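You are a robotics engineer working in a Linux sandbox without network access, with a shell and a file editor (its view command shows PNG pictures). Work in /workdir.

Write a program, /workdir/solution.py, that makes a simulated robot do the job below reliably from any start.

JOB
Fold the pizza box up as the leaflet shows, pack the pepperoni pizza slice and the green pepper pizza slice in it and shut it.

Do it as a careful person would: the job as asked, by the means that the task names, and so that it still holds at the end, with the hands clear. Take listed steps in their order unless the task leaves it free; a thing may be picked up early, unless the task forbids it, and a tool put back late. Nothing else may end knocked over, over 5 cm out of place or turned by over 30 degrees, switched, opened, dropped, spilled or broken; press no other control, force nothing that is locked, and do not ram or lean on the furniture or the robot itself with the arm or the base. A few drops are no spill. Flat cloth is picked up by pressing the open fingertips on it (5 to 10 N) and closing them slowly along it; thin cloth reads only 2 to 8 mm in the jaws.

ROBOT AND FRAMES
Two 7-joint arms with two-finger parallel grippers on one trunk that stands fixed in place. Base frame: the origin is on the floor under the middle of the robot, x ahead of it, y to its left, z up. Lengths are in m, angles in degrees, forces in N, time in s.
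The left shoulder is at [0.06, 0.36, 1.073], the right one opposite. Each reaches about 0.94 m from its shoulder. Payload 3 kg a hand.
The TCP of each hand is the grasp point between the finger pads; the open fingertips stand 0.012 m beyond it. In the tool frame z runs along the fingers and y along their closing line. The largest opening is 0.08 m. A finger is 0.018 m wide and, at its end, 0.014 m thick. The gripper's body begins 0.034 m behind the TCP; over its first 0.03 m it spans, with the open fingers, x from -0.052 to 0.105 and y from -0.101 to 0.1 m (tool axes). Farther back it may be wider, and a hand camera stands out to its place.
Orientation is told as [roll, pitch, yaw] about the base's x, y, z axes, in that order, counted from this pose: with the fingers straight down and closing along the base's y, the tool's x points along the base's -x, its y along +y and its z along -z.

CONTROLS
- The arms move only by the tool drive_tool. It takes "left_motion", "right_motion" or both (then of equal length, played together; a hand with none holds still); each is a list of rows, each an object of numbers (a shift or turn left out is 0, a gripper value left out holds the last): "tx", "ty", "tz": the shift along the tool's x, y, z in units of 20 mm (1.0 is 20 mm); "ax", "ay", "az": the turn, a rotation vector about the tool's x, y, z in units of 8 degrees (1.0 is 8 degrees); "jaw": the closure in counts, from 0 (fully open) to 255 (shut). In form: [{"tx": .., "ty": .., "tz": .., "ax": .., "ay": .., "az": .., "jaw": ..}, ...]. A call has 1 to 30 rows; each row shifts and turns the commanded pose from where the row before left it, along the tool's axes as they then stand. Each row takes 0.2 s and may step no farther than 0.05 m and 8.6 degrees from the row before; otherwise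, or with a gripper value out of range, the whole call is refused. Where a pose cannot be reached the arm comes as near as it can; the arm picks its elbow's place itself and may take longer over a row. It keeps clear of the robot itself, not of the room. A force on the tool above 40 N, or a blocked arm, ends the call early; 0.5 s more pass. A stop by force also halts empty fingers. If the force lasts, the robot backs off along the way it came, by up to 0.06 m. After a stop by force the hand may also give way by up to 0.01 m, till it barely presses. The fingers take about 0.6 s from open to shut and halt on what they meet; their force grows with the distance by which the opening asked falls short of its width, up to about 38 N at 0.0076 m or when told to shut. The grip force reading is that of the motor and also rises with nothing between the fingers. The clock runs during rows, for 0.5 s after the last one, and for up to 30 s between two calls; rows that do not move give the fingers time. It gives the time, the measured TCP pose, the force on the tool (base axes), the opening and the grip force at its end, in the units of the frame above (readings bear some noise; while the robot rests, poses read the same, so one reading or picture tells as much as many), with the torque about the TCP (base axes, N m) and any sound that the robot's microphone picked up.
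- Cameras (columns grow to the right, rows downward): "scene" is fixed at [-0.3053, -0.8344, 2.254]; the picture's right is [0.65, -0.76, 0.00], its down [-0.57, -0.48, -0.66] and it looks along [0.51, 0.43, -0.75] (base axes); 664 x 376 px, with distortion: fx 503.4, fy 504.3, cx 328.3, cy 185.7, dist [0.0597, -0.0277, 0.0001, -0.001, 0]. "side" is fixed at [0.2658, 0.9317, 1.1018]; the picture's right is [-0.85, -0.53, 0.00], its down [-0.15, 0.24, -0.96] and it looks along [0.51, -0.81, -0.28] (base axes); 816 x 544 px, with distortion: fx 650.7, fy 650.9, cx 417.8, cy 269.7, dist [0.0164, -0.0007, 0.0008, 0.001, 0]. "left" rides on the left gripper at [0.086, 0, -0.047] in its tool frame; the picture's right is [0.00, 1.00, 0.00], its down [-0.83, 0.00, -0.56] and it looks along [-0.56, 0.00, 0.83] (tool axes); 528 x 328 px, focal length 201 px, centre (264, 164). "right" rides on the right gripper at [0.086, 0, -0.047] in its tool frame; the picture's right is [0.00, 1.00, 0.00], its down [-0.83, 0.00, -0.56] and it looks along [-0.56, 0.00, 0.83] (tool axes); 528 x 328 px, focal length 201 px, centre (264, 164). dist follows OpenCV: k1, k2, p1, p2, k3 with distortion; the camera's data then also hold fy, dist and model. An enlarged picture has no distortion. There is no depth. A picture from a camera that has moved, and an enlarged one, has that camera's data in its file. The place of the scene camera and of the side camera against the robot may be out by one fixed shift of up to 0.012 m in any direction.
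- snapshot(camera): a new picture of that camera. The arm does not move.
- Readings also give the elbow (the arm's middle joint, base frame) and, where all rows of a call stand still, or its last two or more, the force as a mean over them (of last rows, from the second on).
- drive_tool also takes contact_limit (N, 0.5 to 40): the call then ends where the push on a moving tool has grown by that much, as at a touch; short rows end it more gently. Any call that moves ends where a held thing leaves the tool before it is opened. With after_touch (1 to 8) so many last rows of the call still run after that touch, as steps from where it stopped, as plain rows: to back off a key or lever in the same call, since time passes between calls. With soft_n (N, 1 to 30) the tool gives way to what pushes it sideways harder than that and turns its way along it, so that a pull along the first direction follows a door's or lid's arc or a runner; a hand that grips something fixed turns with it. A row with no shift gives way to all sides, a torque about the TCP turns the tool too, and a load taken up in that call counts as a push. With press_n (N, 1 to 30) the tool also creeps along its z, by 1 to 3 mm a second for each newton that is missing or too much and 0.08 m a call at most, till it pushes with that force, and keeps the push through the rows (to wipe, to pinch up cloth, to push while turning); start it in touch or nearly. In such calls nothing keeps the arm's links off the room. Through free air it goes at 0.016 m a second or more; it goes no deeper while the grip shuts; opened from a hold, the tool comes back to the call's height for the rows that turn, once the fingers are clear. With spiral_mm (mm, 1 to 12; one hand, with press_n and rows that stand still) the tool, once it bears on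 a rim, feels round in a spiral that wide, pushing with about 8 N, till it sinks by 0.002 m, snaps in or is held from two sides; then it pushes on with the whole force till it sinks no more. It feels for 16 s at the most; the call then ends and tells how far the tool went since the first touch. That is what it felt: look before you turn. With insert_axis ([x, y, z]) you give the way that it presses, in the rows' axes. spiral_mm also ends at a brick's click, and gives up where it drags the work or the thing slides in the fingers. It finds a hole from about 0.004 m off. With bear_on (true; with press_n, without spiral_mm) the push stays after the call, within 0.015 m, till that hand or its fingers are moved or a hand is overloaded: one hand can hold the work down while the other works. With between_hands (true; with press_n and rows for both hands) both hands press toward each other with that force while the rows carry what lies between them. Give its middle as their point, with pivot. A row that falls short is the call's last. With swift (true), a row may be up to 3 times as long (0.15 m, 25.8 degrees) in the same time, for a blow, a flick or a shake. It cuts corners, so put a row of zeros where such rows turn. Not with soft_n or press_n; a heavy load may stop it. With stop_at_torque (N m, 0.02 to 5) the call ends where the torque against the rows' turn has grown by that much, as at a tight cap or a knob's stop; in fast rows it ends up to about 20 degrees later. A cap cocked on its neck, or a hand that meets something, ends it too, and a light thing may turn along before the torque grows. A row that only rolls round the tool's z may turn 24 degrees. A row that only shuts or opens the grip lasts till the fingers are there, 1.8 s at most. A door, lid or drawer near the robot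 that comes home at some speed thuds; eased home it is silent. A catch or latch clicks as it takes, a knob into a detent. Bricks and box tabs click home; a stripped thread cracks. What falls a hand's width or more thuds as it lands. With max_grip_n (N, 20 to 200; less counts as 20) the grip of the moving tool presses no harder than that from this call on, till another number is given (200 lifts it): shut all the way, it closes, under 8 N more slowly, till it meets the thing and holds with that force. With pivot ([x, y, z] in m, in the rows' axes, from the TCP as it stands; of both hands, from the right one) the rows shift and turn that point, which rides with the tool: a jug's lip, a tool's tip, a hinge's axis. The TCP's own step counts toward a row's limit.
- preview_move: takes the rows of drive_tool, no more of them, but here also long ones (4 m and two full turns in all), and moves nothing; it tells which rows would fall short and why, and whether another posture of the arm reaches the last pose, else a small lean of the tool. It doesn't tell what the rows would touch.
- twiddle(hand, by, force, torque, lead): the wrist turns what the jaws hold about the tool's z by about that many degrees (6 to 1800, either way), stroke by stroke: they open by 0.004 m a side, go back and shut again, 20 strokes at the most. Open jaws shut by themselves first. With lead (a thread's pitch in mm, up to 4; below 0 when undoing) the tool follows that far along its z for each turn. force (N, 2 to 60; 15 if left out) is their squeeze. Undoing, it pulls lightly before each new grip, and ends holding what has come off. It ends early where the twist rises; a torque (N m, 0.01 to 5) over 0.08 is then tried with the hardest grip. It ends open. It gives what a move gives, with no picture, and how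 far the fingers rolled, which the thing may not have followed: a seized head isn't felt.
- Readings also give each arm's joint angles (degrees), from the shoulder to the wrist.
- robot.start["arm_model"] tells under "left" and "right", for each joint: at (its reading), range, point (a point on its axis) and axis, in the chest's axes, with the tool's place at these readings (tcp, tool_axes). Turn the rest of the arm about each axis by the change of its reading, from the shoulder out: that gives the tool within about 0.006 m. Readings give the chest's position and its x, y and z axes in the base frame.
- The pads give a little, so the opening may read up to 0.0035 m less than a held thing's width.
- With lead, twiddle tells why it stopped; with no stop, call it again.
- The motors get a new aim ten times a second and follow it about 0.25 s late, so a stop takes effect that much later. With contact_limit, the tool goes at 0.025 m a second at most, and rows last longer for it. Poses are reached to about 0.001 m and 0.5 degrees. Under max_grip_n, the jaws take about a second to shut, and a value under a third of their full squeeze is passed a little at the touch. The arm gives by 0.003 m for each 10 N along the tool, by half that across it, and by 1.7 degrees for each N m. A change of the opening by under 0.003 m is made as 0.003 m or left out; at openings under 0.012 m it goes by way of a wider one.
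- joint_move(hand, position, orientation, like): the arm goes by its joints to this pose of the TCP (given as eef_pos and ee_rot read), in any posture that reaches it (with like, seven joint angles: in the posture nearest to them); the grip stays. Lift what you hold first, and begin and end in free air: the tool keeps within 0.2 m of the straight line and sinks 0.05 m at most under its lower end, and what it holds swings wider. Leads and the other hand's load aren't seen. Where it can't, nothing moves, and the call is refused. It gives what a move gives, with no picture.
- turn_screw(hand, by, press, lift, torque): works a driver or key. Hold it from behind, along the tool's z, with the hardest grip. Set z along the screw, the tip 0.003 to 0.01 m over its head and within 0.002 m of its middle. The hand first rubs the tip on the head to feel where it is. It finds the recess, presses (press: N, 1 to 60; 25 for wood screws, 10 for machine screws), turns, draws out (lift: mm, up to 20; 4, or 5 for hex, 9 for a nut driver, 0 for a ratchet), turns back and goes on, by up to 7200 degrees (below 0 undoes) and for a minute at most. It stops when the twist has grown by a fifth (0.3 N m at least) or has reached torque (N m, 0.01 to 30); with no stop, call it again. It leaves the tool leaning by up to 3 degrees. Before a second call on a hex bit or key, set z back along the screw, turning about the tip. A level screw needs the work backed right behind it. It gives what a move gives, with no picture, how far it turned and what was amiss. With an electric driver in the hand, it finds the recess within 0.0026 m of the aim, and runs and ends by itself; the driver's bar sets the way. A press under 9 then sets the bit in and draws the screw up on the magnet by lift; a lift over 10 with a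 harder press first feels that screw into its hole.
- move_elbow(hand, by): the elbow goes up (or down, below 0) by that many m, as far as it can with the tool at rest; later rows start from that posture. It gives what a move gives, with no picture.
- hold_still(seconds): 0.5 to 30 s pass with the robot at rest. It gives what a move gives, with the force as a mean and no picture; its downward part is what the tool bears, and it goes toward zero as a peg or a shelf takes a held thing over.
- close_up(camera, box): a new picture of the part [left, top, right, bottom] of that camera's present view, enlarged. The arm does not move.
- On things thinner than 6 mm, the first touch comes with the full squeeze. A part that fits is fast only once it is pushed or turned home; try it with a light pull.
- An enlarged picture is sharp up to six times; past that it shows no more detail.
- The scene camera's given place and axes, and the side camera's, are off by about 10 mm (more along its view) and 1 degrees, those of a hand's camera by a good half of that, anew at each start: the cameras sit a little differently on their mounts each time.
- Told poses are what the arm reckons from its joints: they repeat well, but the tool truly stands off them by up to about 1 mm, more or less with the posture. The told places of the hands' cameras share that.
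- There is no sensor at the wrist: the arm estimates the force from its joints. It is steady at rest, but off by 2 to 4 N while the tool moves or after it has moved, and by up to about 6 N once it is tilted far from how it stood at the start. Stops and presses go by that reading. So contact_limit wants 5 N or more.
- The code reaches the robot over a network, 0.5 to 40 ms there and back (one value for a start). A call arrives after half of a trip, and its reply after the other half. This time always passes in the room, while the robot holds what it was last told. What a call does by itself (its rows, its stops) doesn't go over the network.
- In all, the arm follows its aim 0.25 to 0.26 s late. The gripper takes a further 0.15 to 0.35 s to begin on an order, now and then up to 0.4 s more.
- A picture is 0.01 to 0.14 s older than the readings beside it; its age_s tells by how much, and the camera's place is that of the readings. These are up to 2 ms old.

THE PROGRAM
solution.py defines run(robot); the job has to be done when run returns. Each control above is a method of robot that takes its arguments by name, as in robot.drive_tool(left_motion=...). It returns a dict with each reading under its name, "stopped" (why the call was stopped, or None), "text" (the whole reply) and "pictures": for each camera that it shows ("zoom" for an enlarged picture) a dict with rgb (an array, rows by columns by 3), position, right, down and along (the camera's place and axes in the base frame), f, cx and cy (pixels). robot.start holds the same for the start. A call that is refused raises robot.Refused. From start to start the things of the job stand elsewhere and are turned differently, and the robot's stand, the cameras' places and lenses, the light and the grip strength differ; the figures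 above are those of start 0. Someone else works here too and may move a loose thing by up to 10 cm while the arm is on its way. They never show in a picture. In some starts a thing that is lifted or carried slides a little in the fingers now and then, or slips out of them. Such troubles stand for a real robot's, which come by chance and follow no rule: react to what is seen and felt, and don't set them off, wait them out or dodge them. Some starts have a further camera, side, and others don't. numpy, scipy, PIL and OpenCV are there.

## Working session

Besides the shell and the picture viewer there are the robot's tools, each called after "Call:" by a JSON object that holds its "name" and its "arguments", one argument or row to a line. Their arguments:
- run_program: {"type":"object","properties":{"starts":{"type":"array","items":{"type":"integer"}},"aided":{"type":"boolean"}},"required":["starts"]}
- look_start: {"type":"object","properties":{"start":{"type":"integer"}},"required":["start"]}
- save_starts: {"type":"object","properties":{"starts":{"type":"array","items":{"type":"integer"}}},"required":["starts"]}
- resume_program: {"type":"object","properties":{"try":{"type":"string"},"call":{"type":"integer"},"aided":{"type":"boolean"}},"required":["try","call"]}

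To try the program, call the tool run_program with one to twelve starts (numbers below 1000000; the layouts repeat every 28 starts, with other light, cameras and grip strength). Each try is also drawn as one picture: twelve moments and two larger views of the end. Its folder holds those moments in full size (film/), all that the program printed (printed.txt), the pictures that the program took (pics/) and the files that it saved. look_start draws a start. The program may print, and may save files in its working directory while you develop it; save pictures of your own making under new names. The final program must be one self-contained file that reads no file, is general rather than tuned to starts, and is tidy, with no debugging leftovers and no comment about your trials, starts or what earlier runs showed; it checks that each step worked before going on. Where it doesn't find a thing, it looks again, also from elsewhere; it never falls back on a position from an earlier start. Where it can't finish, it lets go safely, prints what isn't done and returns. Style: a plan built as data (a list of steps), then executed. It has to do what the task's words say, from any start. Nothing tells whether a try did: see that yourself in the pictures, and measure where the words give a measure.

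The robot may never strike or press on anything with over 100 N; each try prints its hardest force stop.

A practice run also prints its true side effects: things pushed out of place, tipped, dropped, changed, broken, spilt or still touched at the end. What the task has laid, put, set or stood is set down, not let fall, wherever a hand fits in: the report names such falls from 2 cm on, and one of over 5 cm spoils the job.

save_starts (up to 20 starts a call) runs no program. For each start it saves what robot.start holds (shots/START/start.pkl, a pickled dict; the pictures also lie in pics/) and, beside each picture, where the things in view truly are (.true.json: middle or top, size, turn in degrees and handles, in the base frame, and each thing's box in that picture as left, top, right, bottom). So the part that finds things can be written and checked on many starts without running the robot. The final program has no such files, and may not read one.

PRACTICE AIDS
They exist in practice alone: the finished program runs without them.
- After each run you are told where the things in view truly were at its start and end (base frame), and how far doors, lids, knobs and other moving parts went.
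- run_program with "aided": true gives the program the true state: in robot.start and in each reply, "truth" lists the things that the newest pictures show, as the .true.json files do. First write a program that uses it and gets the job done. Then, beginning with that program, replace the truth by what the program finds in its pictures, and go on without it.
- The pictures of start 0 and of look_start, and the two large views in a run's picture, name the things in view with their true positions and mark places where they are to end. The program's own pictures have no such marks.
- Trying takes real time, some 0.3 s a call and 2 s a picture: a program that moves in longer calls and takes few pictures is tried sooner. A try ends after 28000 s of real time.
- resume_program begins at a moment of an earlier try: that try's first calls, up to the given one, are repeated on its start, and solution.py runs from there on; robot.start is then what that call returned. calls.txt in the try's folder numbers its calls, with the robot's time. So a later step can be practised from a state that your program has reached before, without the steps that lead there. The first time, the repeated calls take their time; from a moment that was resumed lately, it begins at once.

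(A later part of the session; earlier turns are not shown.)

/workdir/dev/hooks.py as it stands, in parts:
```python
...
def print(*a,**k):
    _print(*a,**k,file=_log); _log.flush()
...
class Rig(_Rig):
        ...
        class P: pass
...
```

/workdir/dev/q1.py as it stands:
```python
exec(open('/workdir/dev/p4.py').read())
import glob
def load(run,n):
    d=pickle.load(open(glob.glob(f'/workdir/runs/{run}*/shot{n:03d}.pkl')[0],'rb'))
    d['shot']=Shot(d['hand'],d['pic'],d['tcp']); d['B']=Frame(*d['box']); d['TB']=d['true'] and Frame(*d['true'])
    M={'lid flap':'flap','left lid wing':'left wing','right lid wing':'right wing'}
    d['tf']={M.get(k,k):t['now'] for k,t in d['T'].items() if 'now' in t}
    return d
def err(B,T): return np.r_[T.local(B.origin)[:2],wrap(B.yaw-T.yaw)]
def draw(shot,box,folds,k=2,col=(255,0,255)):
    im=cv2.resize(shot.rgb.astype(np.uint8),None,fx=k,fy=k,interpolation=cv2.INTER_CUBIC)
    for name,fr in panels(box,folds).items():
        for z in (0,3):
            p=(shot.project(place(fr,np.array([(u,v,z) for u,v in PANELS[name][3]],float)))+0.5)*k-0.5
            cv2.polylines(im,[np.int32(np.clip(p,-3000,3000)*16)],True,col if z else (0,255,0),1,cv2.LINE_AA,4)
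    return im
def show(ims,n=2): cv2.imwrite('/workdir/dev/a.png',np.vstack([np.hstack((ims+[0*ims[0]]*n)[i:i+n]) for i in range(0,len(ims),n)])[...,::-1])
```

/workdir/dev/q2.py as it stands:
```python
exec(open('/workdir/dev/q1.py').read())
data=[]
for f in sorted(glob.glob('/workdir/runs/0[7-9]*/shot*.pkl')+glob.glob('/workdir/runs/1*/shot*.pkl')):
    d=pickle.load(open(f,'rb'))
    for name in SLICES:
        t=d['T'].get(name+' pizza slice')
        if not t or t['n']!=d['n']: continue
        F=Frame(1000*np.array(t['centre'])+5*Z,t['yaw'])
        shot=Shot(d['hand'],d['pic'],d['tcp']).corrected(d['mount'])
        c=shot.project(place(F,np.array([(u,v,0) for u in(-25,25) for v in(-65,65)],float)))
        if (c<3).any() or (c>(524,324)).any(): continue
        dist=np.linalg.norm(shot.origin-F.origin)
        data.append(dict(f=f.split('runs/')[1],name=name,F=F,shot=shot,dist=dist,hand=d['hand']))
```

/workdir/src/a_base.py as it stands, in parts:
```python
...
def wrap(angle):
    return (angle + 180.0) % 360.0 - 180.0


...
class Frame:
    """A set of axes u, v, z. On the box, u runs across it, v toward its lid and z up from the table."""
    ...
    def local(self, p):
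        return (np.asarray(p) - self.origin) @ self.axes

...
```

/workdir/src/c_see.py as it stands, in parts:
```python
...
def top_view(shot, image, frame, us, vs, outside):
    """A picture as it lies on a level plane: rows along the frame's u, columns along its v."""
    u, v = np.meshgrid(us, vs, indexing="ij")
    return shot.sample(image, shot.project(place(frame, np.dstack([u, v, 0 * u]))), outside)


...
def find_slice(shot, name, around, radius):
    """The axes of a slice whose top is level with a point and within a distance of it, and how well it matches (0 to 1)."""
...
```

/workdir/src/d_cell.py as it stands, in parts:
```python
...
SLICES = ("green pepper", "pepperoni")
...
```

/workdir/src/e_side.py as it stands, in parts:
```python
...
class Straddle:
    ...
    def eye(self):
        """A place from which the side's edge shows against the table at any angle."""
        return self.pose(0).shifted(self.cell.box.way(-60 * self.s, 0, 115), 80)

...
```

View /workdir/dev/a.png

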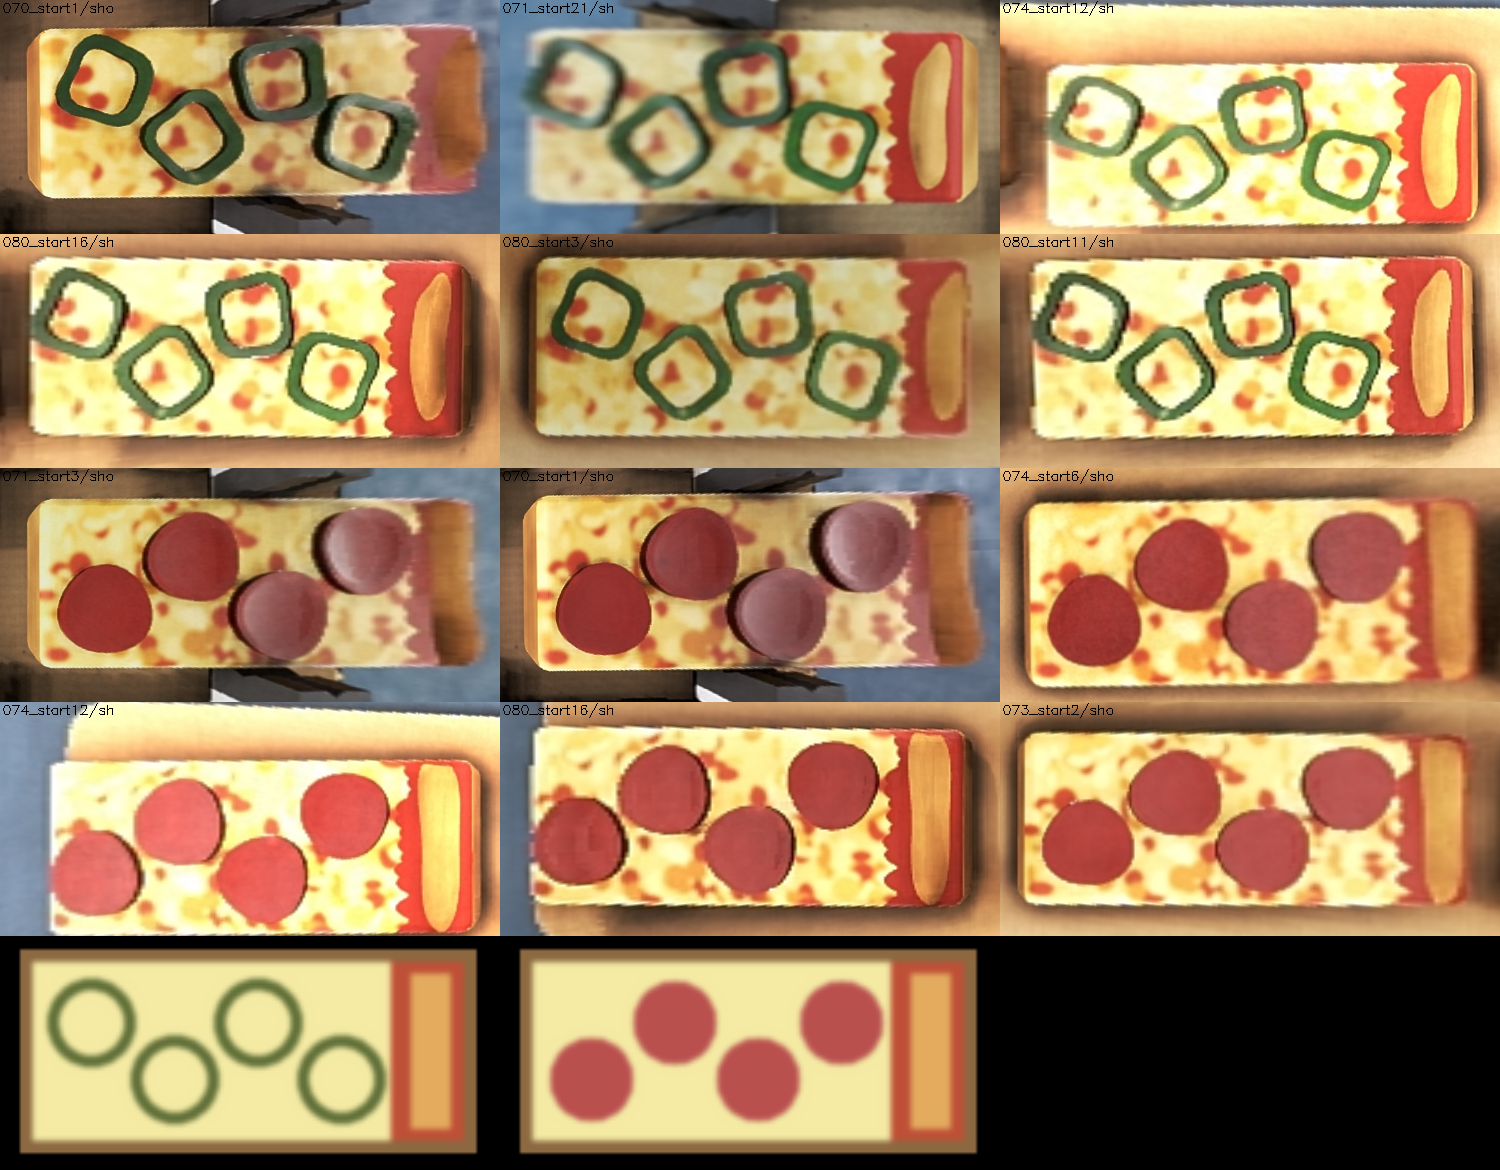

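```bash
cd /workdir && cat > /tmp/t.py <<'E'
exec(open('/workdir/dev/q2.py').read())
from multiprocessing import Pool
cv2.setNumThreads(1)
_sp=slice_pattern
def ev(args):
    M,d=args; d=data[d]
    global slice_pattern
    M=np.float32(M)
    slice_pattern=lambda n,s: np.ascontiguousarray(_sp(n,s)@M.T)
    shot=copy.copy(d['shot']); shot.rgb=np.ascontiguousarray(shot.rgb@M.T); F=d['F']
    f,sc=find_slice(shot,d['name'],F.origin+(7,-6,0),45)
    e=np.r_[F.local(f.origin)[:2],wrap(f.yaw-F.yaw)]
    # flipped twin and wrong name
    p=slice_pattern(d['name'],1.0); tw=-1
    for a in(-3,0,3):
        tw=max(tw,cv2.matchTemplate(top_view(shot,shot.rgb,Frame(F.origin,F.yaw+180+a),np.arange(-36,37.),np.arange(-100,101.),0),p,cv2.TM_CCOEFF_NORMED).max())
    _,wr=find_slice(shot,SLICES[1-SLICES.index(d['name'])],F.origin,10)
    return (*e,sc,tw,wr)
idx=[i for i,d in enumerate(data) if 130<d['dist']<620 and d['F'].origin[2]>764 and d['F'].origin[2]<767][::2]
print(len(idx))
with Pool(8) as P:
  for M in (np.eye(3),[[0,1,0],[1.5,-1.5,0],[0,.7,-.7]],[[0,.6,0],[1.5,-1.5,0],[0,.7,-.7]],[[0,1,0],[1,-1,0],[0,0,0]],[[0,1,0],[2,-2,0],[0,0,0]],[[.5,.5,0],[1.5,-1.5,0],[0,0,0]]):
    R=np.array(P.map(ev,[(M,i) for i in idx]))
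    for name in SLICES:
      for lo,hi in((0,300),(300,700)):
        r=R[[data[i]['name']==name and lo<data[i]['dist']<hi for i in idx]]
        ok=(np.abs(r[:,2])<10)&(np.abs(r[:,:2]).max(1)<15)
        print(name[:5],lo,'n',len(r),'bad',(~ok).sum(),'err',np.percentile(np.abs(r[ok,:3]),80,axis=0),'score %s'%(100*np.percentile(r[ok,3],(5,25,50))),'lead',100*np.percentile((r[:,3]-r[:,4]),(5,25,50)),'wrong',100*np.percentile(r[:,5],(50,95,100)))
    print()
E
nproc; time python3 /tmp/t.py
```

```text
2
236
green 0 n 23 bad 2 err [2.7 5.6 0.5] score [56.8 66.6 67.5] lead [2.6 5.2 7.1] wrong [25.8 28.7 30.6]
green 300 n 74 bad 26 err [8.7 7.8 0.8] score [51.2 56.9 66.1] lead [0.5 6.1 9.3] wrong [32.1 37.8 39.6]
peppe 0 n 36 bad 0 err [5.5 3.4 1. ] score [60.2 63.9 69.3] lead [ 7.6  8.4 11.1] wrong [29.7 46.4 47.5]
peppe 300 n 103 bad 40 err [8.6 7.8 1. ] score [43.8 52.3 58.3] lead [0.1 5.6 8.7] wrong [35.2 44.9 48.2]

green 0 n 23 bad 0 err [2.7 6.2 0.5] score [59.2 64.9 66.2] lead [10.3 12.6 13.1] wrong [21.3 26.9 27. ]
green 300 n 74 bad 26 err [7.8 7.3 1.5] score [50.2 56.8 67.4] lead [ 4.4 10.7 16.2] wrong [27.  29.7 32.9]
peppe 0 n 36 bad 0 err [5.5 4.3 1. ] score [63.1 69.  72. ] lead [ 7.8 12.2 17.6] wrong [22.1 36.2 43.8]
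peppe 300 n 103 bad 38 err [8.6 7.6 1. ] score [37.7 45.  61.9] lead [ 0.2  9.5 14.2] wrong [33.2 52.  57.1]

green 0 n 23 bad 0 err [2.7 6.2 0.5] score [52.5 62.2 63.6] lead [15.2 17.2 18.3] wrong [19.9 28.1 30.2]
green 300 n 74 bad 30 err [6.8 6.8 2. ] score [48.3 57.5 67.5] lead [ 3.4 13.9 21.2] wrong [23.5 28.4 31.2]
peppe 0 n 36 bad 1 err [5.9 4.3 1. ] score [64.1 69.8 71.9] lead [ 9.3 14.5 22.6] wrong [24.8 37.  45.3]
peppe 300 n 103 bad 33 err [9.5 7.  1.5] score [31.4 39.8 53.2] lead [ 2.7 14.4 18.3] wrong [32.5 53.1 62.2]

green 0 n 23 bad 0 err [2.7 6.5 0.5] score [62.5 65.5 67.3] lead [ 7.8  9.4 10. ] wrong [25.2 27.2 27.4]
green 300 n 74 bad 25 err [8.4 7.7 1. ] score [54.7 58.1 67.8] lead [ 2.3  7.8 12. ] wrong [30.2 32.4 35.2]
peppe 0 n 36 bad 0 err [5.5 3.6 1. ] score [65.9 68.  73.1] lead [ 6.8 10.  11.4] wrong [25.5 36.  43.7]
peppe 300 n 103 bad 39 err [8.5 7.8 1. ] score [40.2 48.2 63.7] lead [ 0.2  7.3 10.3] wrong [37.7 52.  54.7]

green 0 n 23 bad 0 err [2.7 6.2 0.5] score [54.3 64.2 65.4] lead [12.8 15.  16. ] wrong [22.  28.8 31.5]
green 300 n 74 bad 31 err [7.2 7.  1.8] score [51.2 58.9 69.1] lead [ 3.2 14.2 19.8] wrong [26.  31.2 33.7]
peppe 0 n 36 bad 1 err [5.9 4.3 1. ] score [64.3 69.7 72.3] lead [ 9.2 13.7 21. ] wrong [24.6 37.4 47. ]
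peppe 300 n 103 bad 36 err [9.2 7.  1.5] score [34.9 42.8 54.6] lead [ 1.1 13.5 16.7] wrong [34.2 54.4 62.2]

green 0 n 23 bad 0 err [2.7 6.2 0.5] score [55.7 64.8 67.5] lead [10.6 13.9 16.1] wrong [22.6 28.3 28.9]
green 300 n 74 bad 23 err [8.1 7.8 1. ] score [43.8 54.4 64.8] lead [ 3.2 12.6 18.8] wrong [25.2 30.6 31.3]
peppe 0 n 36 bad 1 err [5.9 3.6 1. ] score [63.1 67.8 70.8] lead [ 8.8 13.6 20.6] wrong [24.  35.8 43.1]
peppe 300 n 103 bad 33 err [8.5 7.8 1.5] score [35.7 44.3 54.9] lead [ 0.5 11.6 16.4] wrong [30.6 49.  53.4]

real	2m32.856s
user	4m51.396s
sys	0m2.463s
```

```bash
cd /workdir && wc -l src/*.py && cat src/a_base.py
```

```text
  319 src/a_base.py
   42 src/b_box.py
  237 src/c_see.py
  219 src/d_cell.py
  152 src/e_place.py
  144 src/e_side.py
  136 src/f_tray.py
  186 src/g_lid.py
  160 src/h_pack.py
  103 src/i_plan.py
 1698 total
import copy
import re
from collections import Counter, namedtuple
from functools import partial

import cv2
import numpy as np
from scipy.optimize import least_squares
from scipy.spatial.transform import Rotation

# Lengths are in millimetres and angles in degrees, except in calls to the robot.
HANDS = ("left", "right")
U, V, Z = np.eye(3)
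DOWN = np.diag([-1.0, 1.0, -1.0])
PATIENCE = 10


class Trouble(Exception):
    """A step could not be done."""


class Stopped(Trouble):
    """The robot ended a move early."""


def vec(*xyz):
    return np.array(xyz, float)


def turn(axis, angle):
    return cv2.Rodrigues(np.asarray(axis, float) * np.radians(angle))[0]


def cos(angle):
    return np.cos(np.radians(angle))


def sin(angle):
    return np.sin(np.radians(angle))


def wrap(angle):
    return (angle + 180.0) % 360.0 - 180.0


class Pose:
    """A place and orientation of the TCP, and the opening of the jaws (None keeps it)."""

    def __init__(self, p, R, gap=None):
        self.p, self.R, self.gap = np.array(p, float), R, gap

    def shifted(self, by, gap=None):
        return Pose(self.p + by, self.R, self.gap if gap is None else gap)

    def back(self, by, gap=None):
        return self.shifted(-by * self.R[:, 2], gap)

    def towards(self, other, step, angle):
        """Poses in even steps along the straight way to another pose."""
        rv = Rotation.from_matrix(self.R.T @ other.R).as_rotvec()
        n = int(np.ceil(max(np.linalg.norm(other.p - self.p) / step, np.degrees(np.linalg.norm(rv)) / angle, 1)))
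        return [Pose(self.p + (other.p - self.p) * k / n, self.R @ Rotation.from_rotvec(rv * k / n).as_matrix(), other.gap)
                for k in range(1, n + 1)]


class Arm:
    """Kinematics of one arm, used to choose postures with the elbow up and out."""

    def __init__(self, model, chest, chest_axes, outward):
        A = np.array(chest_axes, float).T
        self.at = np.array(model["at"], float)
        self.range = np.array(model["range"], float)
        self.points = 1000 * (np.array(model["point"]) @ A.T + chest)
        self.axes = np.array(model["axis"]) @ A.T
        self.axes /= np.linalg.norm(self.axes, axis=1)[:, None]
        self.tcp = 1000 * (A @ model["tcp"] + chest)
        self.tool = Rotation.from_matrix(A @ np.array(model["tool_axes"]).T).as_matrix()
        self.outward = outward

    def forward(self, q):
        """The joints' points and axes, and the tool's place and orientation."""
        turns = Rotation.from_rotvec(self.axes * np.radians(q - self.at)[:, None]).as_matrix()
        R, t, points, axes = np.eye(3), np.zeros(3), [], []
        for step, point, axis in zip(turns, self.points, self.axes):
            points.append(R @ point + t)
            axes.append(R @ axis)
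            R, t = R @ step, t + R @ (point - step @ point)
        return np.array(points), np.array(axes), R @ self.tcp + t, R @ self.tool

    def compliance(self, q):
        """How far the tool gives, in millimetres for each newton."""
        points, axes, p, R = self.forward(np.array(q, float))
        J = np.cross(axes, (p - points) / 1000).T
        return J @ np.diag([0.45, 0.45, 0.58, 0.58, 1.0, 1.0, 1.0]) @ J.T + 0.2 * np.eye(3) + 0.12 * np.outer(R[:, 2], R[:, 2])

    def spare(self, p, along):
        """How much farther the arm could stretch with the TCP at these places and the fingers in this direction."""
        wrist = p - 207 * along - self.points[1]
        lengthwise = (wrist * along).sum(axis=-1)
        return 719 - np.hypot(np.linalg.norm(wrist - lengthwise[..., None] * along, axis=-1) - 88, lengthwise)

    def posture(self, pose, swivel=15.0, near=None, margin=4.0):
        """Joint angles for a pose (next to given ones, if any), and by how much they miss it."""
        def misfit(q):
            points, _, p, R = self.forward(q)
            reach, upper = points[4] - points[0], points[3] - points[0]
            side = np.cross(Z, reach) * self.outward
            side /= np.linalg.norm(side)
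            up = np.cross(reach, side) * self.outward / np.linalg.norm(reach)
            swing = np.degrees(np.arctan2(upper @ side, upper @ up))
            twist = np.degrees(Rotation.from_matrix(R @ pose.R.T).as_rotvec())
            return np.r_[p - pose.p, 2 * twist, 0.02 * (swing - swivel), 0.002 * q[[0, 2, 4]]]

        low, high = self.range[:, 0] + margin, self.range[:, 1] - margin
        best = None
        for guess in [vec(0, 15, 0, 110, 0, 55, roll) for roll in (-45, -150, 60)] if near is None else [near]:
            fit = least_squares(misfit, np.clip(guess, low + 0.1, high - 0.1), bounds=(low, high), x_scale=30.0, max_nfev=60)
            if best is None or fit.cost < best.cost:
                best = fit
            if best.cost < 0.1:
                break
        return best.x, np.linalg.norm(best.fun[:6])


class Rig:
    """The two arms: keeps what they were told and what they last read."""

    def __init__(self, robot):
        self.robot = robot
        self.read = robot.start
        chest, axes = np.array(self.read["chest position"]), self.read["chest axes"]
        self.arms = {h: Arm(self.read["arm_model"][h], chest, axes, 1 if h == "left" else -1) for h in HANDS}
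        self.aim = {h: self.pose(h) for h in HANDS}
        self.clicks, self.patience = 0, PATIENCE

    def call(self, name, **args):
        reply = getattr(self.robot, name)(**args)
        self.clicks += sum(line.count("click") for line in reply["text"].splitlines() if "heard" in line)
        if "left_eef_pos" in reply:
            self.read = reply
        return reply

    def pose(self, hand):
        R = Rotation.from_euler("xyz", self.read[hand + "_ee_rot"], degrees=True).as_matrix() @ DOWN
        return Pose(1000 * np.array(self.read[hand + "_eef_pos"]), R)

    def force(self, hand):
        return np.array(self.read[hand + "_wrist_force"], float)

    def squeeze(self, hand):
        return self.read[hand + "_grip_force"]

    def gap(self, hand):
        return 1000 * self.read[hand + "_grip_width"]

    def give(self, hand, push):
        """How far beyond a thing the aim has to lie for the tool to push it with this force."""
        return self.arms[hand].compliance(self.read[hand + "_joint angles"]) @ push

    def rows(self, hand, poses):
        last, rows = self.aim[hand], []
        for pose in poses:
            shift = last.R.T @ (pose.p - last.p) / 20
            twist = np.degrees(Rotation.from_matrix(last.R.T @ pose.R).as_rotvec()) / 8
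            row = {k: round(float(x), 5) for k, x in zip(("tx", "ty", "tz", "ax", "ay", "az"), (*shift, *twist))}
            if pose.gap is not None:
                row["jaw"] = float(np.clip(255 * (1 - pose.gap / 80), 0, 255))
            rows.append(row)
            last = pose
        return rows

    def line(self, hand, poses, step=40.0, angle=8.0):
        """The rows' poses from the hand's present aim through the given poses."""
        out = [self.aim[hand]]
        for pose in poses:
            out += out[-1].towards(pose, step, angle)
        return out[1:]

    def play(self, paths, **options):
        """Plays one path of poses for each given hand. Card that springs out of the jaws does not end it."""
        n = max(map(len, paths.values()))
        paths = {h: path + [path[-1]] * (n - len(path)) for h, path in paths.items()}
        parts = {h: path[:30] for h, path in paths.items()}
        reply = self.call("drive_tool", **{h + "_motion": self.rows(h, part) for h, part in parts.items()}, **options)
        self.aim.update({h: part[-1] for h, part in parts.items()})
        if "held thing" in (reply["stopped"] or "") and self.patience > 0:
            row = min(int(re.search(r"row (\d+)", reply["stopped"]).group(1)), n - 1)
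            rest = {h: paths[h][row:] if h in paths else [self.aim[h].shifted(0)] for h in HANDS}
            self.aim, self.patience = {h: self.pose(h) for h in HANDS}, self.patience - 1
            self.play({h: self.line(h, path[:1], 10, 4) for h, path in rest.items()}, **options)
            return self.play({h: rest[h] for h in paths}, **options)
        self.confirm(reply, paths)
        if n > 30:
            self.play({h: path[30:] for h, path in paths.items()}, **options)

    def confirm(self, reply, hands):
        if reply["stopped"]:
            self.aim = {h: self.pose(h) for h in HANDS}
            raise Stopped(reply["stopped"])
        if "out of reach" in reply["text"]:
            self.aim.update({h: self.pose(h) for h in hands})
            raise Trouble("a pose was out of reach")

    def move(self, hand, *poses, step=40.0, angle=8.0, **options):
        self.play({hand: self.line(hand, poses, step, angle)}, **options)

    def shift(self, hand, by, gap=None, step=40.0, **options):
        self.move(hand, self.aim[hand].shifted(by, gap), step=step, **options)

    def jaws(self, hand, gap, rows=3):
        self.play({hand: [self.aim[hand].shifted(0, gap)] * rows})

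    def wait(self, seconds):
        self.call("hold_still", seconds=seconds)

    def postures(self, hand, poses, swivel=15.0, margin=4.0):
        """Joint angles for poses that follow each other, with the elbow up and out, and the worst miss."""
        best = ([], np.inf)
        for order in (-1, 1):
            angles, misses = [None], []
            for pose in poses[::order]:
                q, miss = self.arms[hand].posture(pose, swivel, angles[-1], margin)
                angles.append(q)
                misses.append(miss)
            best = min(best, (angles[1:][::order], max(misses)), key=lambda each: each[1])
            if best[1] < 1:
                break
        return best

    def swing(self, hand, pose, q):
        """Goes by the joints to a pose in a given posture."""
        angles = Rotation.from_matrix(pose.R @ DOWN).as_euler("xyz", degrees=True)
        reply = self.call("joint_move", hand=hand, position=(pose.p / 1000).tolist(), orientation=angles.tolist(), like=q.tolist())
        self.aim[hand] = Pose(pose.p, pose.R)
        self.confirm(reply, [hand])

    def settle(self, hand, pose):
        """Moves the aim so that the hand's reading comes to a pose. Gives the pose's correction as a function."""
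        now, aim = self.pose(hand), self.aim[hand]
        offset, twist = aim.p - now.p, aim.R @ now.R.T

        def corrected(other):
            return Pose(other.p + offset, twist @ other.R, other.gap)

        self.move(hand, corrected(pose), step=3.0)
        return corrected

    def touch(self, hand, pose):
        """Lowers the hand onto what it should meet at a pose. Gives how much higher it met it."""
        self.move(hand, pose.shifted(10 * Z), step=20)
        self.play({hand: self.line(hand, [pose.shifted(2 * Z)], 4) + pose.shifted(2 * Z).towards(pose.shifted(self.give(hand, -6 * Z) - Z), 1.2, 8)})
        return self.pose(hand).p[2] - pose.p[2]


class Frame:
    """A set of axes u, v, z. On the box, u runs across it, v toward its lid and z up from the table."""

    def __init__(self, origin, axes):
        self.origin = np.array(origin, float)
        self.axes = axes if np.ndim(axes) else turn(Z, axes)
        self.yaw = np.degrees(np.arctan2(self.axes[1, 0], self.axes[0, 0]))

    def point(self, *at):
        return self.origin + self.axes @ vec(*at)

    def way(self, *along):
        return self.axes @ vec(*along)

    def local(self, p):
        return (np.asarray(p) - self.origin) @ self.axes

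    def turned(self, about, axis, angle):
        """These axes, turned about a line through one of their points."""
        R = turn(axis, angle)
        return Frame(self.point(*(about - R @ about)), self.axes @ R)

    def pose(self, at, R, spot=(0, 0, 12), gap=None):
        """The pose that brings a spot of the tool to a point, with the orientation R in these axes."""
        return Pose(self.point(*(vec(*at) - R @ vec(*spot))), self.axes @ R, gap)


def tool(along, camera):
    """The orientation with the fingers along one direction and the camera toward another."""
    z = vec(*along) / np.linalg.norm(along)
    y = np.cross(z, camera)
    y /= np.linalg.norm(y)
    return np.c_[np.cross(y, z), y, z]


def grip(yaw, *leans):
    """Fingers down, turned about z and then leant about further axes. At yaw 0 the jaws close along v."""
    R = turn(Z, yaw) @ DOWN
    for axis, angle in leans:
        R = turn(axis, angle) @ R
    return R


def lowest(R, gap):
    """The middle of the fingertips' lowest corner, edge or face, in tool axes."""
    corners = np.array([(x, y, 12) for x in (-9, 9) for y in (-gap / 2 - 14, gap / 2 + 14)], float)
    height = corners @ R[2]
    return corners[height < height.min() + 0.05].mean(axis=0)


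def between(keys, step):
    """Rows of numbers from key to key, changing by no more than a step."""
    keys = np.array(keys, float)
    return [a + (b - a) * k for a, b in zip(keys, keys[1:]) for k in np.linspace(0, 1, int(np.max(np.abs(b - a) / step)) + 2)[1:]]


def stepped(make, keys):
    """A path through keys along which the opening changes in steps that the jaws can follow."""
    path = []
    for a, b in zip(np.array(keys, float), np.array(keys[1:], float)):
        first, last = make(*a), make(*b)
        n = max(1, round(abs(first.gap - last.gap) / 4), int(np.linalg.norm(first.p - last.p) / 12))
        for k in range(1, n + 1):
            path += [make(*(a + (b - a) * (k - lag) / n)).shifted(0, make(*(a + (b - a) * k / n)).gap) for lag in (0.7, 0.3, 0)]
    return path
```

```bash
cd /workdir && cat src/b_box.py src/c_see.py
```

```text
TABLE, CARD, BOARD, SLICE = 740.0, 3.0, 12.0, 14.0

# The flat blank in the box's axes. Each panel: its parent, a point on its crease, the way it extends, its outline.
def mirrored(half):
    return half + [(-u, v) for u, v in reversed(half)]


PANELS = {
    "base": (None, (0, 0), None, mirrored([(91.5, -96.5), (91.5, 96.5)])),
    "front wall": ("base", (0, -96.5), -V, mirrored([(93, -96.5), (93, -144.5)])),
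    "wall top": ("front wall", (0, -144.5), -V, mirrored([(89, -144.5), (89, -151.3)])),
    "inner wall": ("wall top", (0, -151.3), -V,
                   mirrored([(89, -151.3), (86, -198), (66, -198), (64, -200.8), (32, -200.8), (30, -198)])),
    "back wall": ("base", (0, 96.5), V, mirrored([(93, 96.5), (93, 144.7)])),
    "lid": ("back wall", (0, 144.7), V, mirrored([(87, 144.7), (87, 327.7)])),
    "flap": ("lid", (0, 327.7), V, mirrored([(82, 327.7), (70.3, 366.8)])),
}
for SIGN, NAME in ((-1, "left"), (1, "right")):
    for PART, PARENT, CREASE, WAY, OUTLINE in (
            ("side", "base", (91.5, 0), SIGN * U, [(91.5, -93.2), (139.5, -93.2), (139.5, 93.2), (91.5, 93.2)]),
            ("front ear", NAME + " side", (115, -93.2), -V, [(95, -93.2), (137.5, -93.2), (137.5, -133.5), (127.8, -153.5), (95, -153.5)]),
            ("back ear", NAME + " side", (115, 93.2), V, [(95, 93.2), (137.5, 93.2), (137.5, 128.2), (127.6, 148.2), (95, 148.2)]),
            ("wing", "lid", (87, 240), SIGN * U, [(87, 148), (97, 153), (106, 160), (114, 170), (121, 182), (126.7, 195), (126.7, 304.7), (87, 320)])):
        PANELS[NAME + " " + PART] = (PARENT, (SIGN * CREASE[0], CREASE[1]), WAY, [(SIGN * u, v) for u, v in OUTLINE])


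def panel(box, name, folds):
    """The axes that carry the flat blank's coordinates of a panel to where it stands with these folds."""
    parent, crease, way, _ = PANELS[name]
    if parent is None:
        return box
    return panel(box, parent, folds).turned(vec(*crease, 1.5), np.cross(way, Z), folds.get(name, 0.0))


def panels(box, folds):
    frames = {None: box}
    for name, (parent, crease, way, _) in PANELS.items():
        frames[name] = frames[parent].turned(vec(*crease, 1.5), vec(way[1], -way[0], 0), folds[name]) if folds.get(name) else frames[parent]
    del frames[None]
    return frames


class Shot:
    """A picture of a hand's camera. Its tone is 0 on the blue table, about 0.5 on grey things and 1 on the card."""

    def __init__(self, hand, picture, tcp):
        self.hand, self.tcp, self.f = hand, tcp, picture["f"]
        self.origin = 1000 * np.array(picture["position"], float)
        self.axes = Rotation.from_matrix(np.c_[picture["right"], picture["down"], picture["along"]]).as_matrix()
        self.centre = vec(picture["cx"], picture["cy"]) - 0.5
        self.rgb = np.asarray(picture["rgb"], np.float32)
        soft = cv2.GaussianBlur(self.rgb, (0, 0), 0.8) + 6
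        warmth = np.log(soft[..., 0] / soft[..., 2])
        blue = (warmth < -0.15) & (soft[..., 2] > 60)
        self.tone = (warmth - (np.median(warmth[blue]) if blue.sum() > 500 else -0.38)) / 0.76
        self.step = self.rgb[..., 0] - self.rgb[..., 2]
        self.bare = np.ones(self.tone.shape, np.uint8)

    def corrected(self, mount, sag=np.zeros(6)):
        """This picture, with the camera shifted and turned on its mount, and the hand off its told pose by a sag."""
        shot, lean = copy.copy(self), turn(sag[3:], 1.0)
        shot.origin = self.tcp + sag[:3] + lean @ (self.origin + self.axes @ mount[:3] - self.tcp)
        shot.axes = lean @ self.axes @ turn(mount[3:], 1.0)
        return shot

    def project(self, points):
        seen = (points - self.origin) @ self.axes
        return self.centre + self.f * seen[..., :2] / np.maximum(seen[..., 2:], 1e-3)

    @staticmethod
    def sample(image, pixels, outside=0.5):
        flat = np.clip(pixels, -9, 9999).reshape(-1, 2).astype(np.float32)
        flat = np.pad(flat, ((0, -len(flat) % 1024), (0, 0))).reshape(-1, 1024, 2)
        values = cv2.remap(image, flat, None, cv2.INTER_LINEAR, borderValue=(outside,) * 3)
        return values.reshape(-1, *image.shape[2:])[:pixels.size // 2].reshape(*pixels.shape[:-1], *image.shape[2:])


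def rim(outline, spacing):
    """Points along an outline, each with the direction of its edge."""
    points, ways = [], []
    for a, b in zip(outline, outline[1:] + outline[:1]):
        a, b = vec(*a, 0), vec(*b, 0)
        length = np.linalg.norm(b - a)
        n = int(length / spacing + 0.4)
        points += [a + (b - a) * (k + 0.5) / n for k in range(n)]
        ways += [(b - a) / length] * n
    return np.array(points), np.array(ways)


RIMS = {name: rim(outline, 7.0) for name, (_, _, _, outline) in PANELS.items()}


def place(frame, points):
    return frame.origin + points @ frame.axes.T


def match_outline(shot, box, folds, reach):
    """Pairs points on the outline of the box as it should look with the card-to-table edges within some pixels of them."""
    frames = panels(box, folds)
    cover = np.zeros(shot.tone.shape, np.uint8)
    corners = {}
    for name, frame in frames.items():
        solid = np.array([(u, v, z) for z in (0, CARD) for u, v in PANELS[name][3]], float)
        corners[name] = np.clip(shot.project(place(frame, solid)), -3000, 3000)
        for face in np.split(corners[name], 2):
            cv2.fillPoly(cover, [np.int32(face * 16)], 1, shift=4)
    steps = np.arange(-reach - 4, reach + 4.1, 0.5)
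    matches = []
    for name, frame in frames.items():
        points, ways = RIMS[name]
        low, high = (shot.project(place(frame, points + Z * z)) for z in (0, CARD))
        along = shot.project(place(frame, points + ways)) - low
        normal = along[:, ::-1] * (1, -1) / (np.linalg.norm(along, axis=1)[:, None] + 1e-9)
        normal *= np.sign(((low - corners[name].mean(axis=0)) * normal).sum(axis=1))[:, None]
        top = ((high - low) * normal).sum(axis=1) > 0
        pixel = np.where(top[:, None], high, low)
        free = sum(shot.sample(cover, pixel + k * normal, 1) for k in (2.5, 5)) == 0
        lines = pixel[:, None] + steps[:, None] * normal[:, None]
        tone, step = shot.sample(shot.tone, lines), shot.sample(shot.step, lines, 0)
        edge = (np.minimum(tone[:, :-16], tone[:, 2:-14]) > 0.72) & (np.maximum(tone[:, 14:-2], tone[:, 16:]) < 0.3)
        drop = (step[:, 7:-9] - step[:, 9:-7]) * edge / (1 + (steps[8:-8] / reach) ** 2)
        inside, outside = pixel - 2.5 * normal, pixel + 3 * normal
        surplus = (shot.sample(shot.tone, outside) > 0.85) & (shot.sample(shot.bare, outside, 0) > 0)
        wrong = free & (shot.sample(cover, inside, 0) > 0) & ((shot.sample(shot.tone, inside) < 0.3) | surplus)
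        found, offsets = free & (drop.max(axis=1) > 5), []
        for profile, k in zip(step[found], drop[found].argmax(axis=1) + 8):
            fall = np.maximum(profile[k - 4:k + 4] - profile[k - 3:k + 5], 0) ** 2
            offsets.append(fall @ (steps[k - 4:k + 4] + 0.25) / fall.sum())
        matches.append((name, (points + np.outer(top, Z * CARD))[found], pixel[found] + normal[found] * np.array(offsets)[:, None],
                        normal[found], wrong.sum()))
    return matches


def fit_box(shots, mount, box, folds, loose=None, calibrate=False, reaches=(12, 6, 3, 2), unsure=(60, 20)):
    """Fits the box's place to one camera's pictures; with it the loose folds (name: how unsure) and, if asked, the mount.

    Gives the box, its folds, the mount, and for each panel how many outline points fit and how many are plainly wrong.
    """
    loose = loose or {}
    stands = [next(k for k, other in enumerate(shots) if np.linalg.norm(other.tcp - shot.tcp) < 3) for shot in shots]
    stands = np.unique(stands, return_inverse=True)[1]
    start = np.r_[box.origin[:2], box.yaw, [folds.get(name, 0.0) for name in loose], mount, np.zeros(6 * stands.max() + 6)]
    spread = np.r_[unsure[0], unsure, list(loose.values()), vec(6, 6, 6, 0.6, 0.6, 0.6) * (1 if calibrate else 1e-3),
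                   [0.4, 0.4, 0.6, 0.2, 0.2, 0.1] * (stands.max() + 1)]

    def unpack(x):
        x = start + x * spread
        sixes = x[3 + len(loose):].reshape(-1, 6)
        views = [shot.corrected(sixes[0], sixes[1 + k]) for shot, k in zip(shots, stands)]
        return Frame((*x[:2], box.origin[2]), x[2]), {**folds, **dict(zip(loose, x[3:]))}, sixes[0], views

    def misses(x, matches):
        at, bent, _, views = unpack(x)
        frames = panels(at, bent)
        return [(name, ((view.project(place(frames[name], points)) - pixels) * normals).sum(axis=1), wrong)
                for view, found in zip(views, matches) for name, points, pixels, normals, wrong in found]

    def cost(x, matches, scale):
        miss = np.concatenate([each for _, each, _ in misses(x, matches)])
        return np.r_[np.sign(miss) * np.sqrt(np.log1p((miss / scale) ** 2)), x]

    x = np.zeros(len(start))
    for reach in reaches:
        at, bent, _, views = unpack(x)
        matches = [match_outline(view, at, bent, reach) for view in views]
        x = least_squares(cost, x, args=(matches, reach / 4), method="lm", max_nfev=8 * len(x)).x
    fits = {name: np.zeros(2, int) for name in PANELS}
    for name, miss, wrong in misses(x, matches):
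        fits[name] += (np.abs(miss) < 1.2).sum(), wrong
    return (*unpack(x)[:3], fits)


def search_box(shots, folds, xs, ys, yaws):
    """The place on a grid at which the box covers the most card and the least table, with table all round it."""
    flat = Frame((0, 0, 0), 0)
    inner, plan = [], np.zeros((800, 800), np.uint8)
    for name, (_, _, _, outline) in PANELS.items():
        frame, points = panel(flat, name, folds), rim(outline, 45.0 if name != "wall top" else 999.0)[0].reshape(-1, 3)
        middle = vec(*np.mean(outline, axis=0), 0)
        inner += list(place(frame, points + 10 * (middle - points) / np.linalg.norm(middle - points, axis=1)[:, None]))
        cv2.fillPoly(plan, [np.int32(place(frame, np.array([(*p, 0) for p in outline]))[:, :2] + 400)], 1)
    ring = max(cv2.findContours(cv2.dilate(plan, np.ones((25, 25))), cv2.RETR_EXTERNAL, cv2.CHAIN_APPROX_NONE)[0], key=len)[::30, 0] - 400.0
    points = np.vstack([inner, np.c_[ring, np.zeros(len(ring))]])
    weights = np.r_[np.ones(len(inner)), -0.5 * np.ones(len(ring))] / len(inner)
    maps = [cv2.GaussianBlur(np.float32(shot.tone > 0.75) - np.float32(shot.tone < 0.25), (0, 0), 2) for shot in shots]
    grid = np.array([(x, y, TABLE) for x in xs for y in ys])
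    best = []
    for yaw in yaws:
        placed = grid[:, None] + points @ turn(Z, yaw).T
        score = sum(shot.sample(image, shot.project(placed), 0) for shot, image in zip(shots, maps)) @ weights
        best.append((score.max(), Frame(grid[score.argmax()], yaw)))
    return max(best, key=lambda each: each[0])[1]


def top_view(shot, image, frame, us, vs, outside):
    """A picture as it lies on a level plane: rows along the frame's u, columns along its v."""
    u, v = np.meshgrid(us, vs, indexing="ij")
    return shot.sample(image, shot.project(place(frame, np.dstack([u, v, 0 * u]))), outside)


def slice_pattern(name, step):
    """The top of a slice in a dark margin: cheese, four toppings in a zigzag, sauce and crust."""
    image = np.full((121, 273, 3), (140, 105, 65), np.float32)
    image[7:114, 7:266] = 190, 80, 55
    image[7:114, 7:222] = 245, 235, 165
    image[14:107, 234:258] = 228, 172, 95
    for k in range(4):
        if name == "pepperoni":
            cv2.circle(image, (42 + 50 * k, 60 + 17 * (-1) ** k), 25, (185, 80, 78), -1)
        else:
            cv2.circle(image, (42 + 50 * k, 60 - 17 * (-1) ** k), 23, (95, 110, 55), 6)
    frame = (np.arange(-(half // step), half // step + 1) * step * 2 + 2 * half for half in (30, 68))
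    rows, columns = (np.int32(each) for each in frame)
    return np.ascontiguousarray(cv2.GaussianBlur(image, (0, 0), 1.5 * step)[rows][:, columns])


def find_slice(shot, name, around, radius):
    """The axes of a slice whose top is level with a point and within a distance of it, and how well it matches (0 to 1)."""
    best = (-1.0, Frame(around, 0.0))
    for step, turns in ((2.5, np.arange(0, 360, 6)), (1.0, np.arange(-4.5, 5, 1.5))):
        pattern, guess = slice_pattern(name, step), best[1]
        us, vs = (np.arange(-(radius // step) - n // 2, radius // step + n // 2 + 1) * step for n in pattern.shape[:2])
        best = (-1.0, guess)
        for angle in turns:
            frame = Frame(guess.origin, guess.yaw + angle)
            scores = cv2.matchTemplate(top_view(shot, shot.rgb, frame, us, vs, 0), pattern, cv2.TM_CCOEFF_NORMED)
            spot = np.unravel_index(scores.argmax(), scores.shape)
            if scores[spot] > best[0]:
                best = (scores[spot], Frame(frame.point(*(vec(*spot) - radius // step) * step, 0), frame.yaw))
        radius = 8
    return best[1], float(best[0])


class Room:
    """Where the table is free, seen from above. Low things are the board and the slices; all else counts as tall."""

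    STEP, XS, YS = 5.0, np.arange(100, 1300, 5.0), np.arange(-800, 1100, 5.0)
    low = BOARD + SLICE + 4

    def __init__(self, shots, box, slices):
        level = Frame((0, 0, TABLE), 0.0)
        free = np.zeros((len(self.XS), len(self.YS)), np.uint8)
        for shot in shots:
            blue = np.float32((shot.tone < 0.25) & (shot.rgb[..., 2] > 70))
            free |= top_view(shot, blue, level, self.XS, self.YS, 0) > 0.5
        _, labels, sizes, _ = cv2.connectedComponentsWithStats(cv2.morphologyEx(free, cv2.MORPH_OPEN, np.ones((3, 3))))
        free = np.uint8((labels > 0) & (sizes[labels, cv2.CC_STAT_AREA] > 0.15 * sizes[1:, cv2.CC_STAT_AREA].max()))
        fronts = self.XS[free.argmax(axis=0)][free.sum(axis=0) > 40]
        self.edge = float(np.percentile(fronts, 30))
        for _, _, _, outline in PANELS.values():
            corners = self.cells(place(box, np.array([(*p, 0) for p in outline], float)))
            cv2.fillPoly(free, [corners[:, ::-1].copy()], 1)
            cv2.polylines(free, [corners[:, ::-1].copy()], True, 1, 4)
        free[self.XS < self.edge + 20] = 1
        free = cv2.morphologyEx(free, cv2.MORPH_CLOSE, np.ones((4, 4)))
        low = np.zeros_like(free)
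        for each in slices:
            cv2.line(low, *(tuple(map(int, self.cells(each.point(0, v, 0))[::-1])) for v in (-50, 50)), 1, 38)
        self.maps = [self.STEP * (cv2.distanceTransform(mask, cv2.DIST_L2, 5) - cv2.distanceTransform(1 - mask, cv2.DIST_L2, 5))
                     for mask in (free, free | low)]

    def cells(self, points):
        return np.int32(np.round((points[..., :2] - (self.XS[0], self.YS[0])) / self.STEP))

    def clearance(self, points):
        """How far each point is from the things on the table."""
        cells = np.clip(self.cells(points), 0, (len(self.XS) - 1, len(self.YS) - 1))
        anything, tall = (each[cells[..., 0], cells[..., 1]] for each in self.maps)
        height = points[..., 2] - TABLE
        return np.minimum(np.maximum(anything, 3 * (height - self.low)), tall + 0.2 * height)

    def bare(self, shot):
        """The pixels of a picture whose rays end on free table."""
        rows, columns = np.indices(shot.tone.shape)
        rays = np.dstack([columns - shot.centre[0], rows - shot.centre[1], np.full(rows.shape, shot.f)]) @ shot.axes.T
        points = shot.origin + rays * (TABLE - shot.origin[2]) / np.minimum(rays[..., 2:], -1)
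        return (self.clearance(points) > 8) & (points[..., 0] > self.edge + 8)
```

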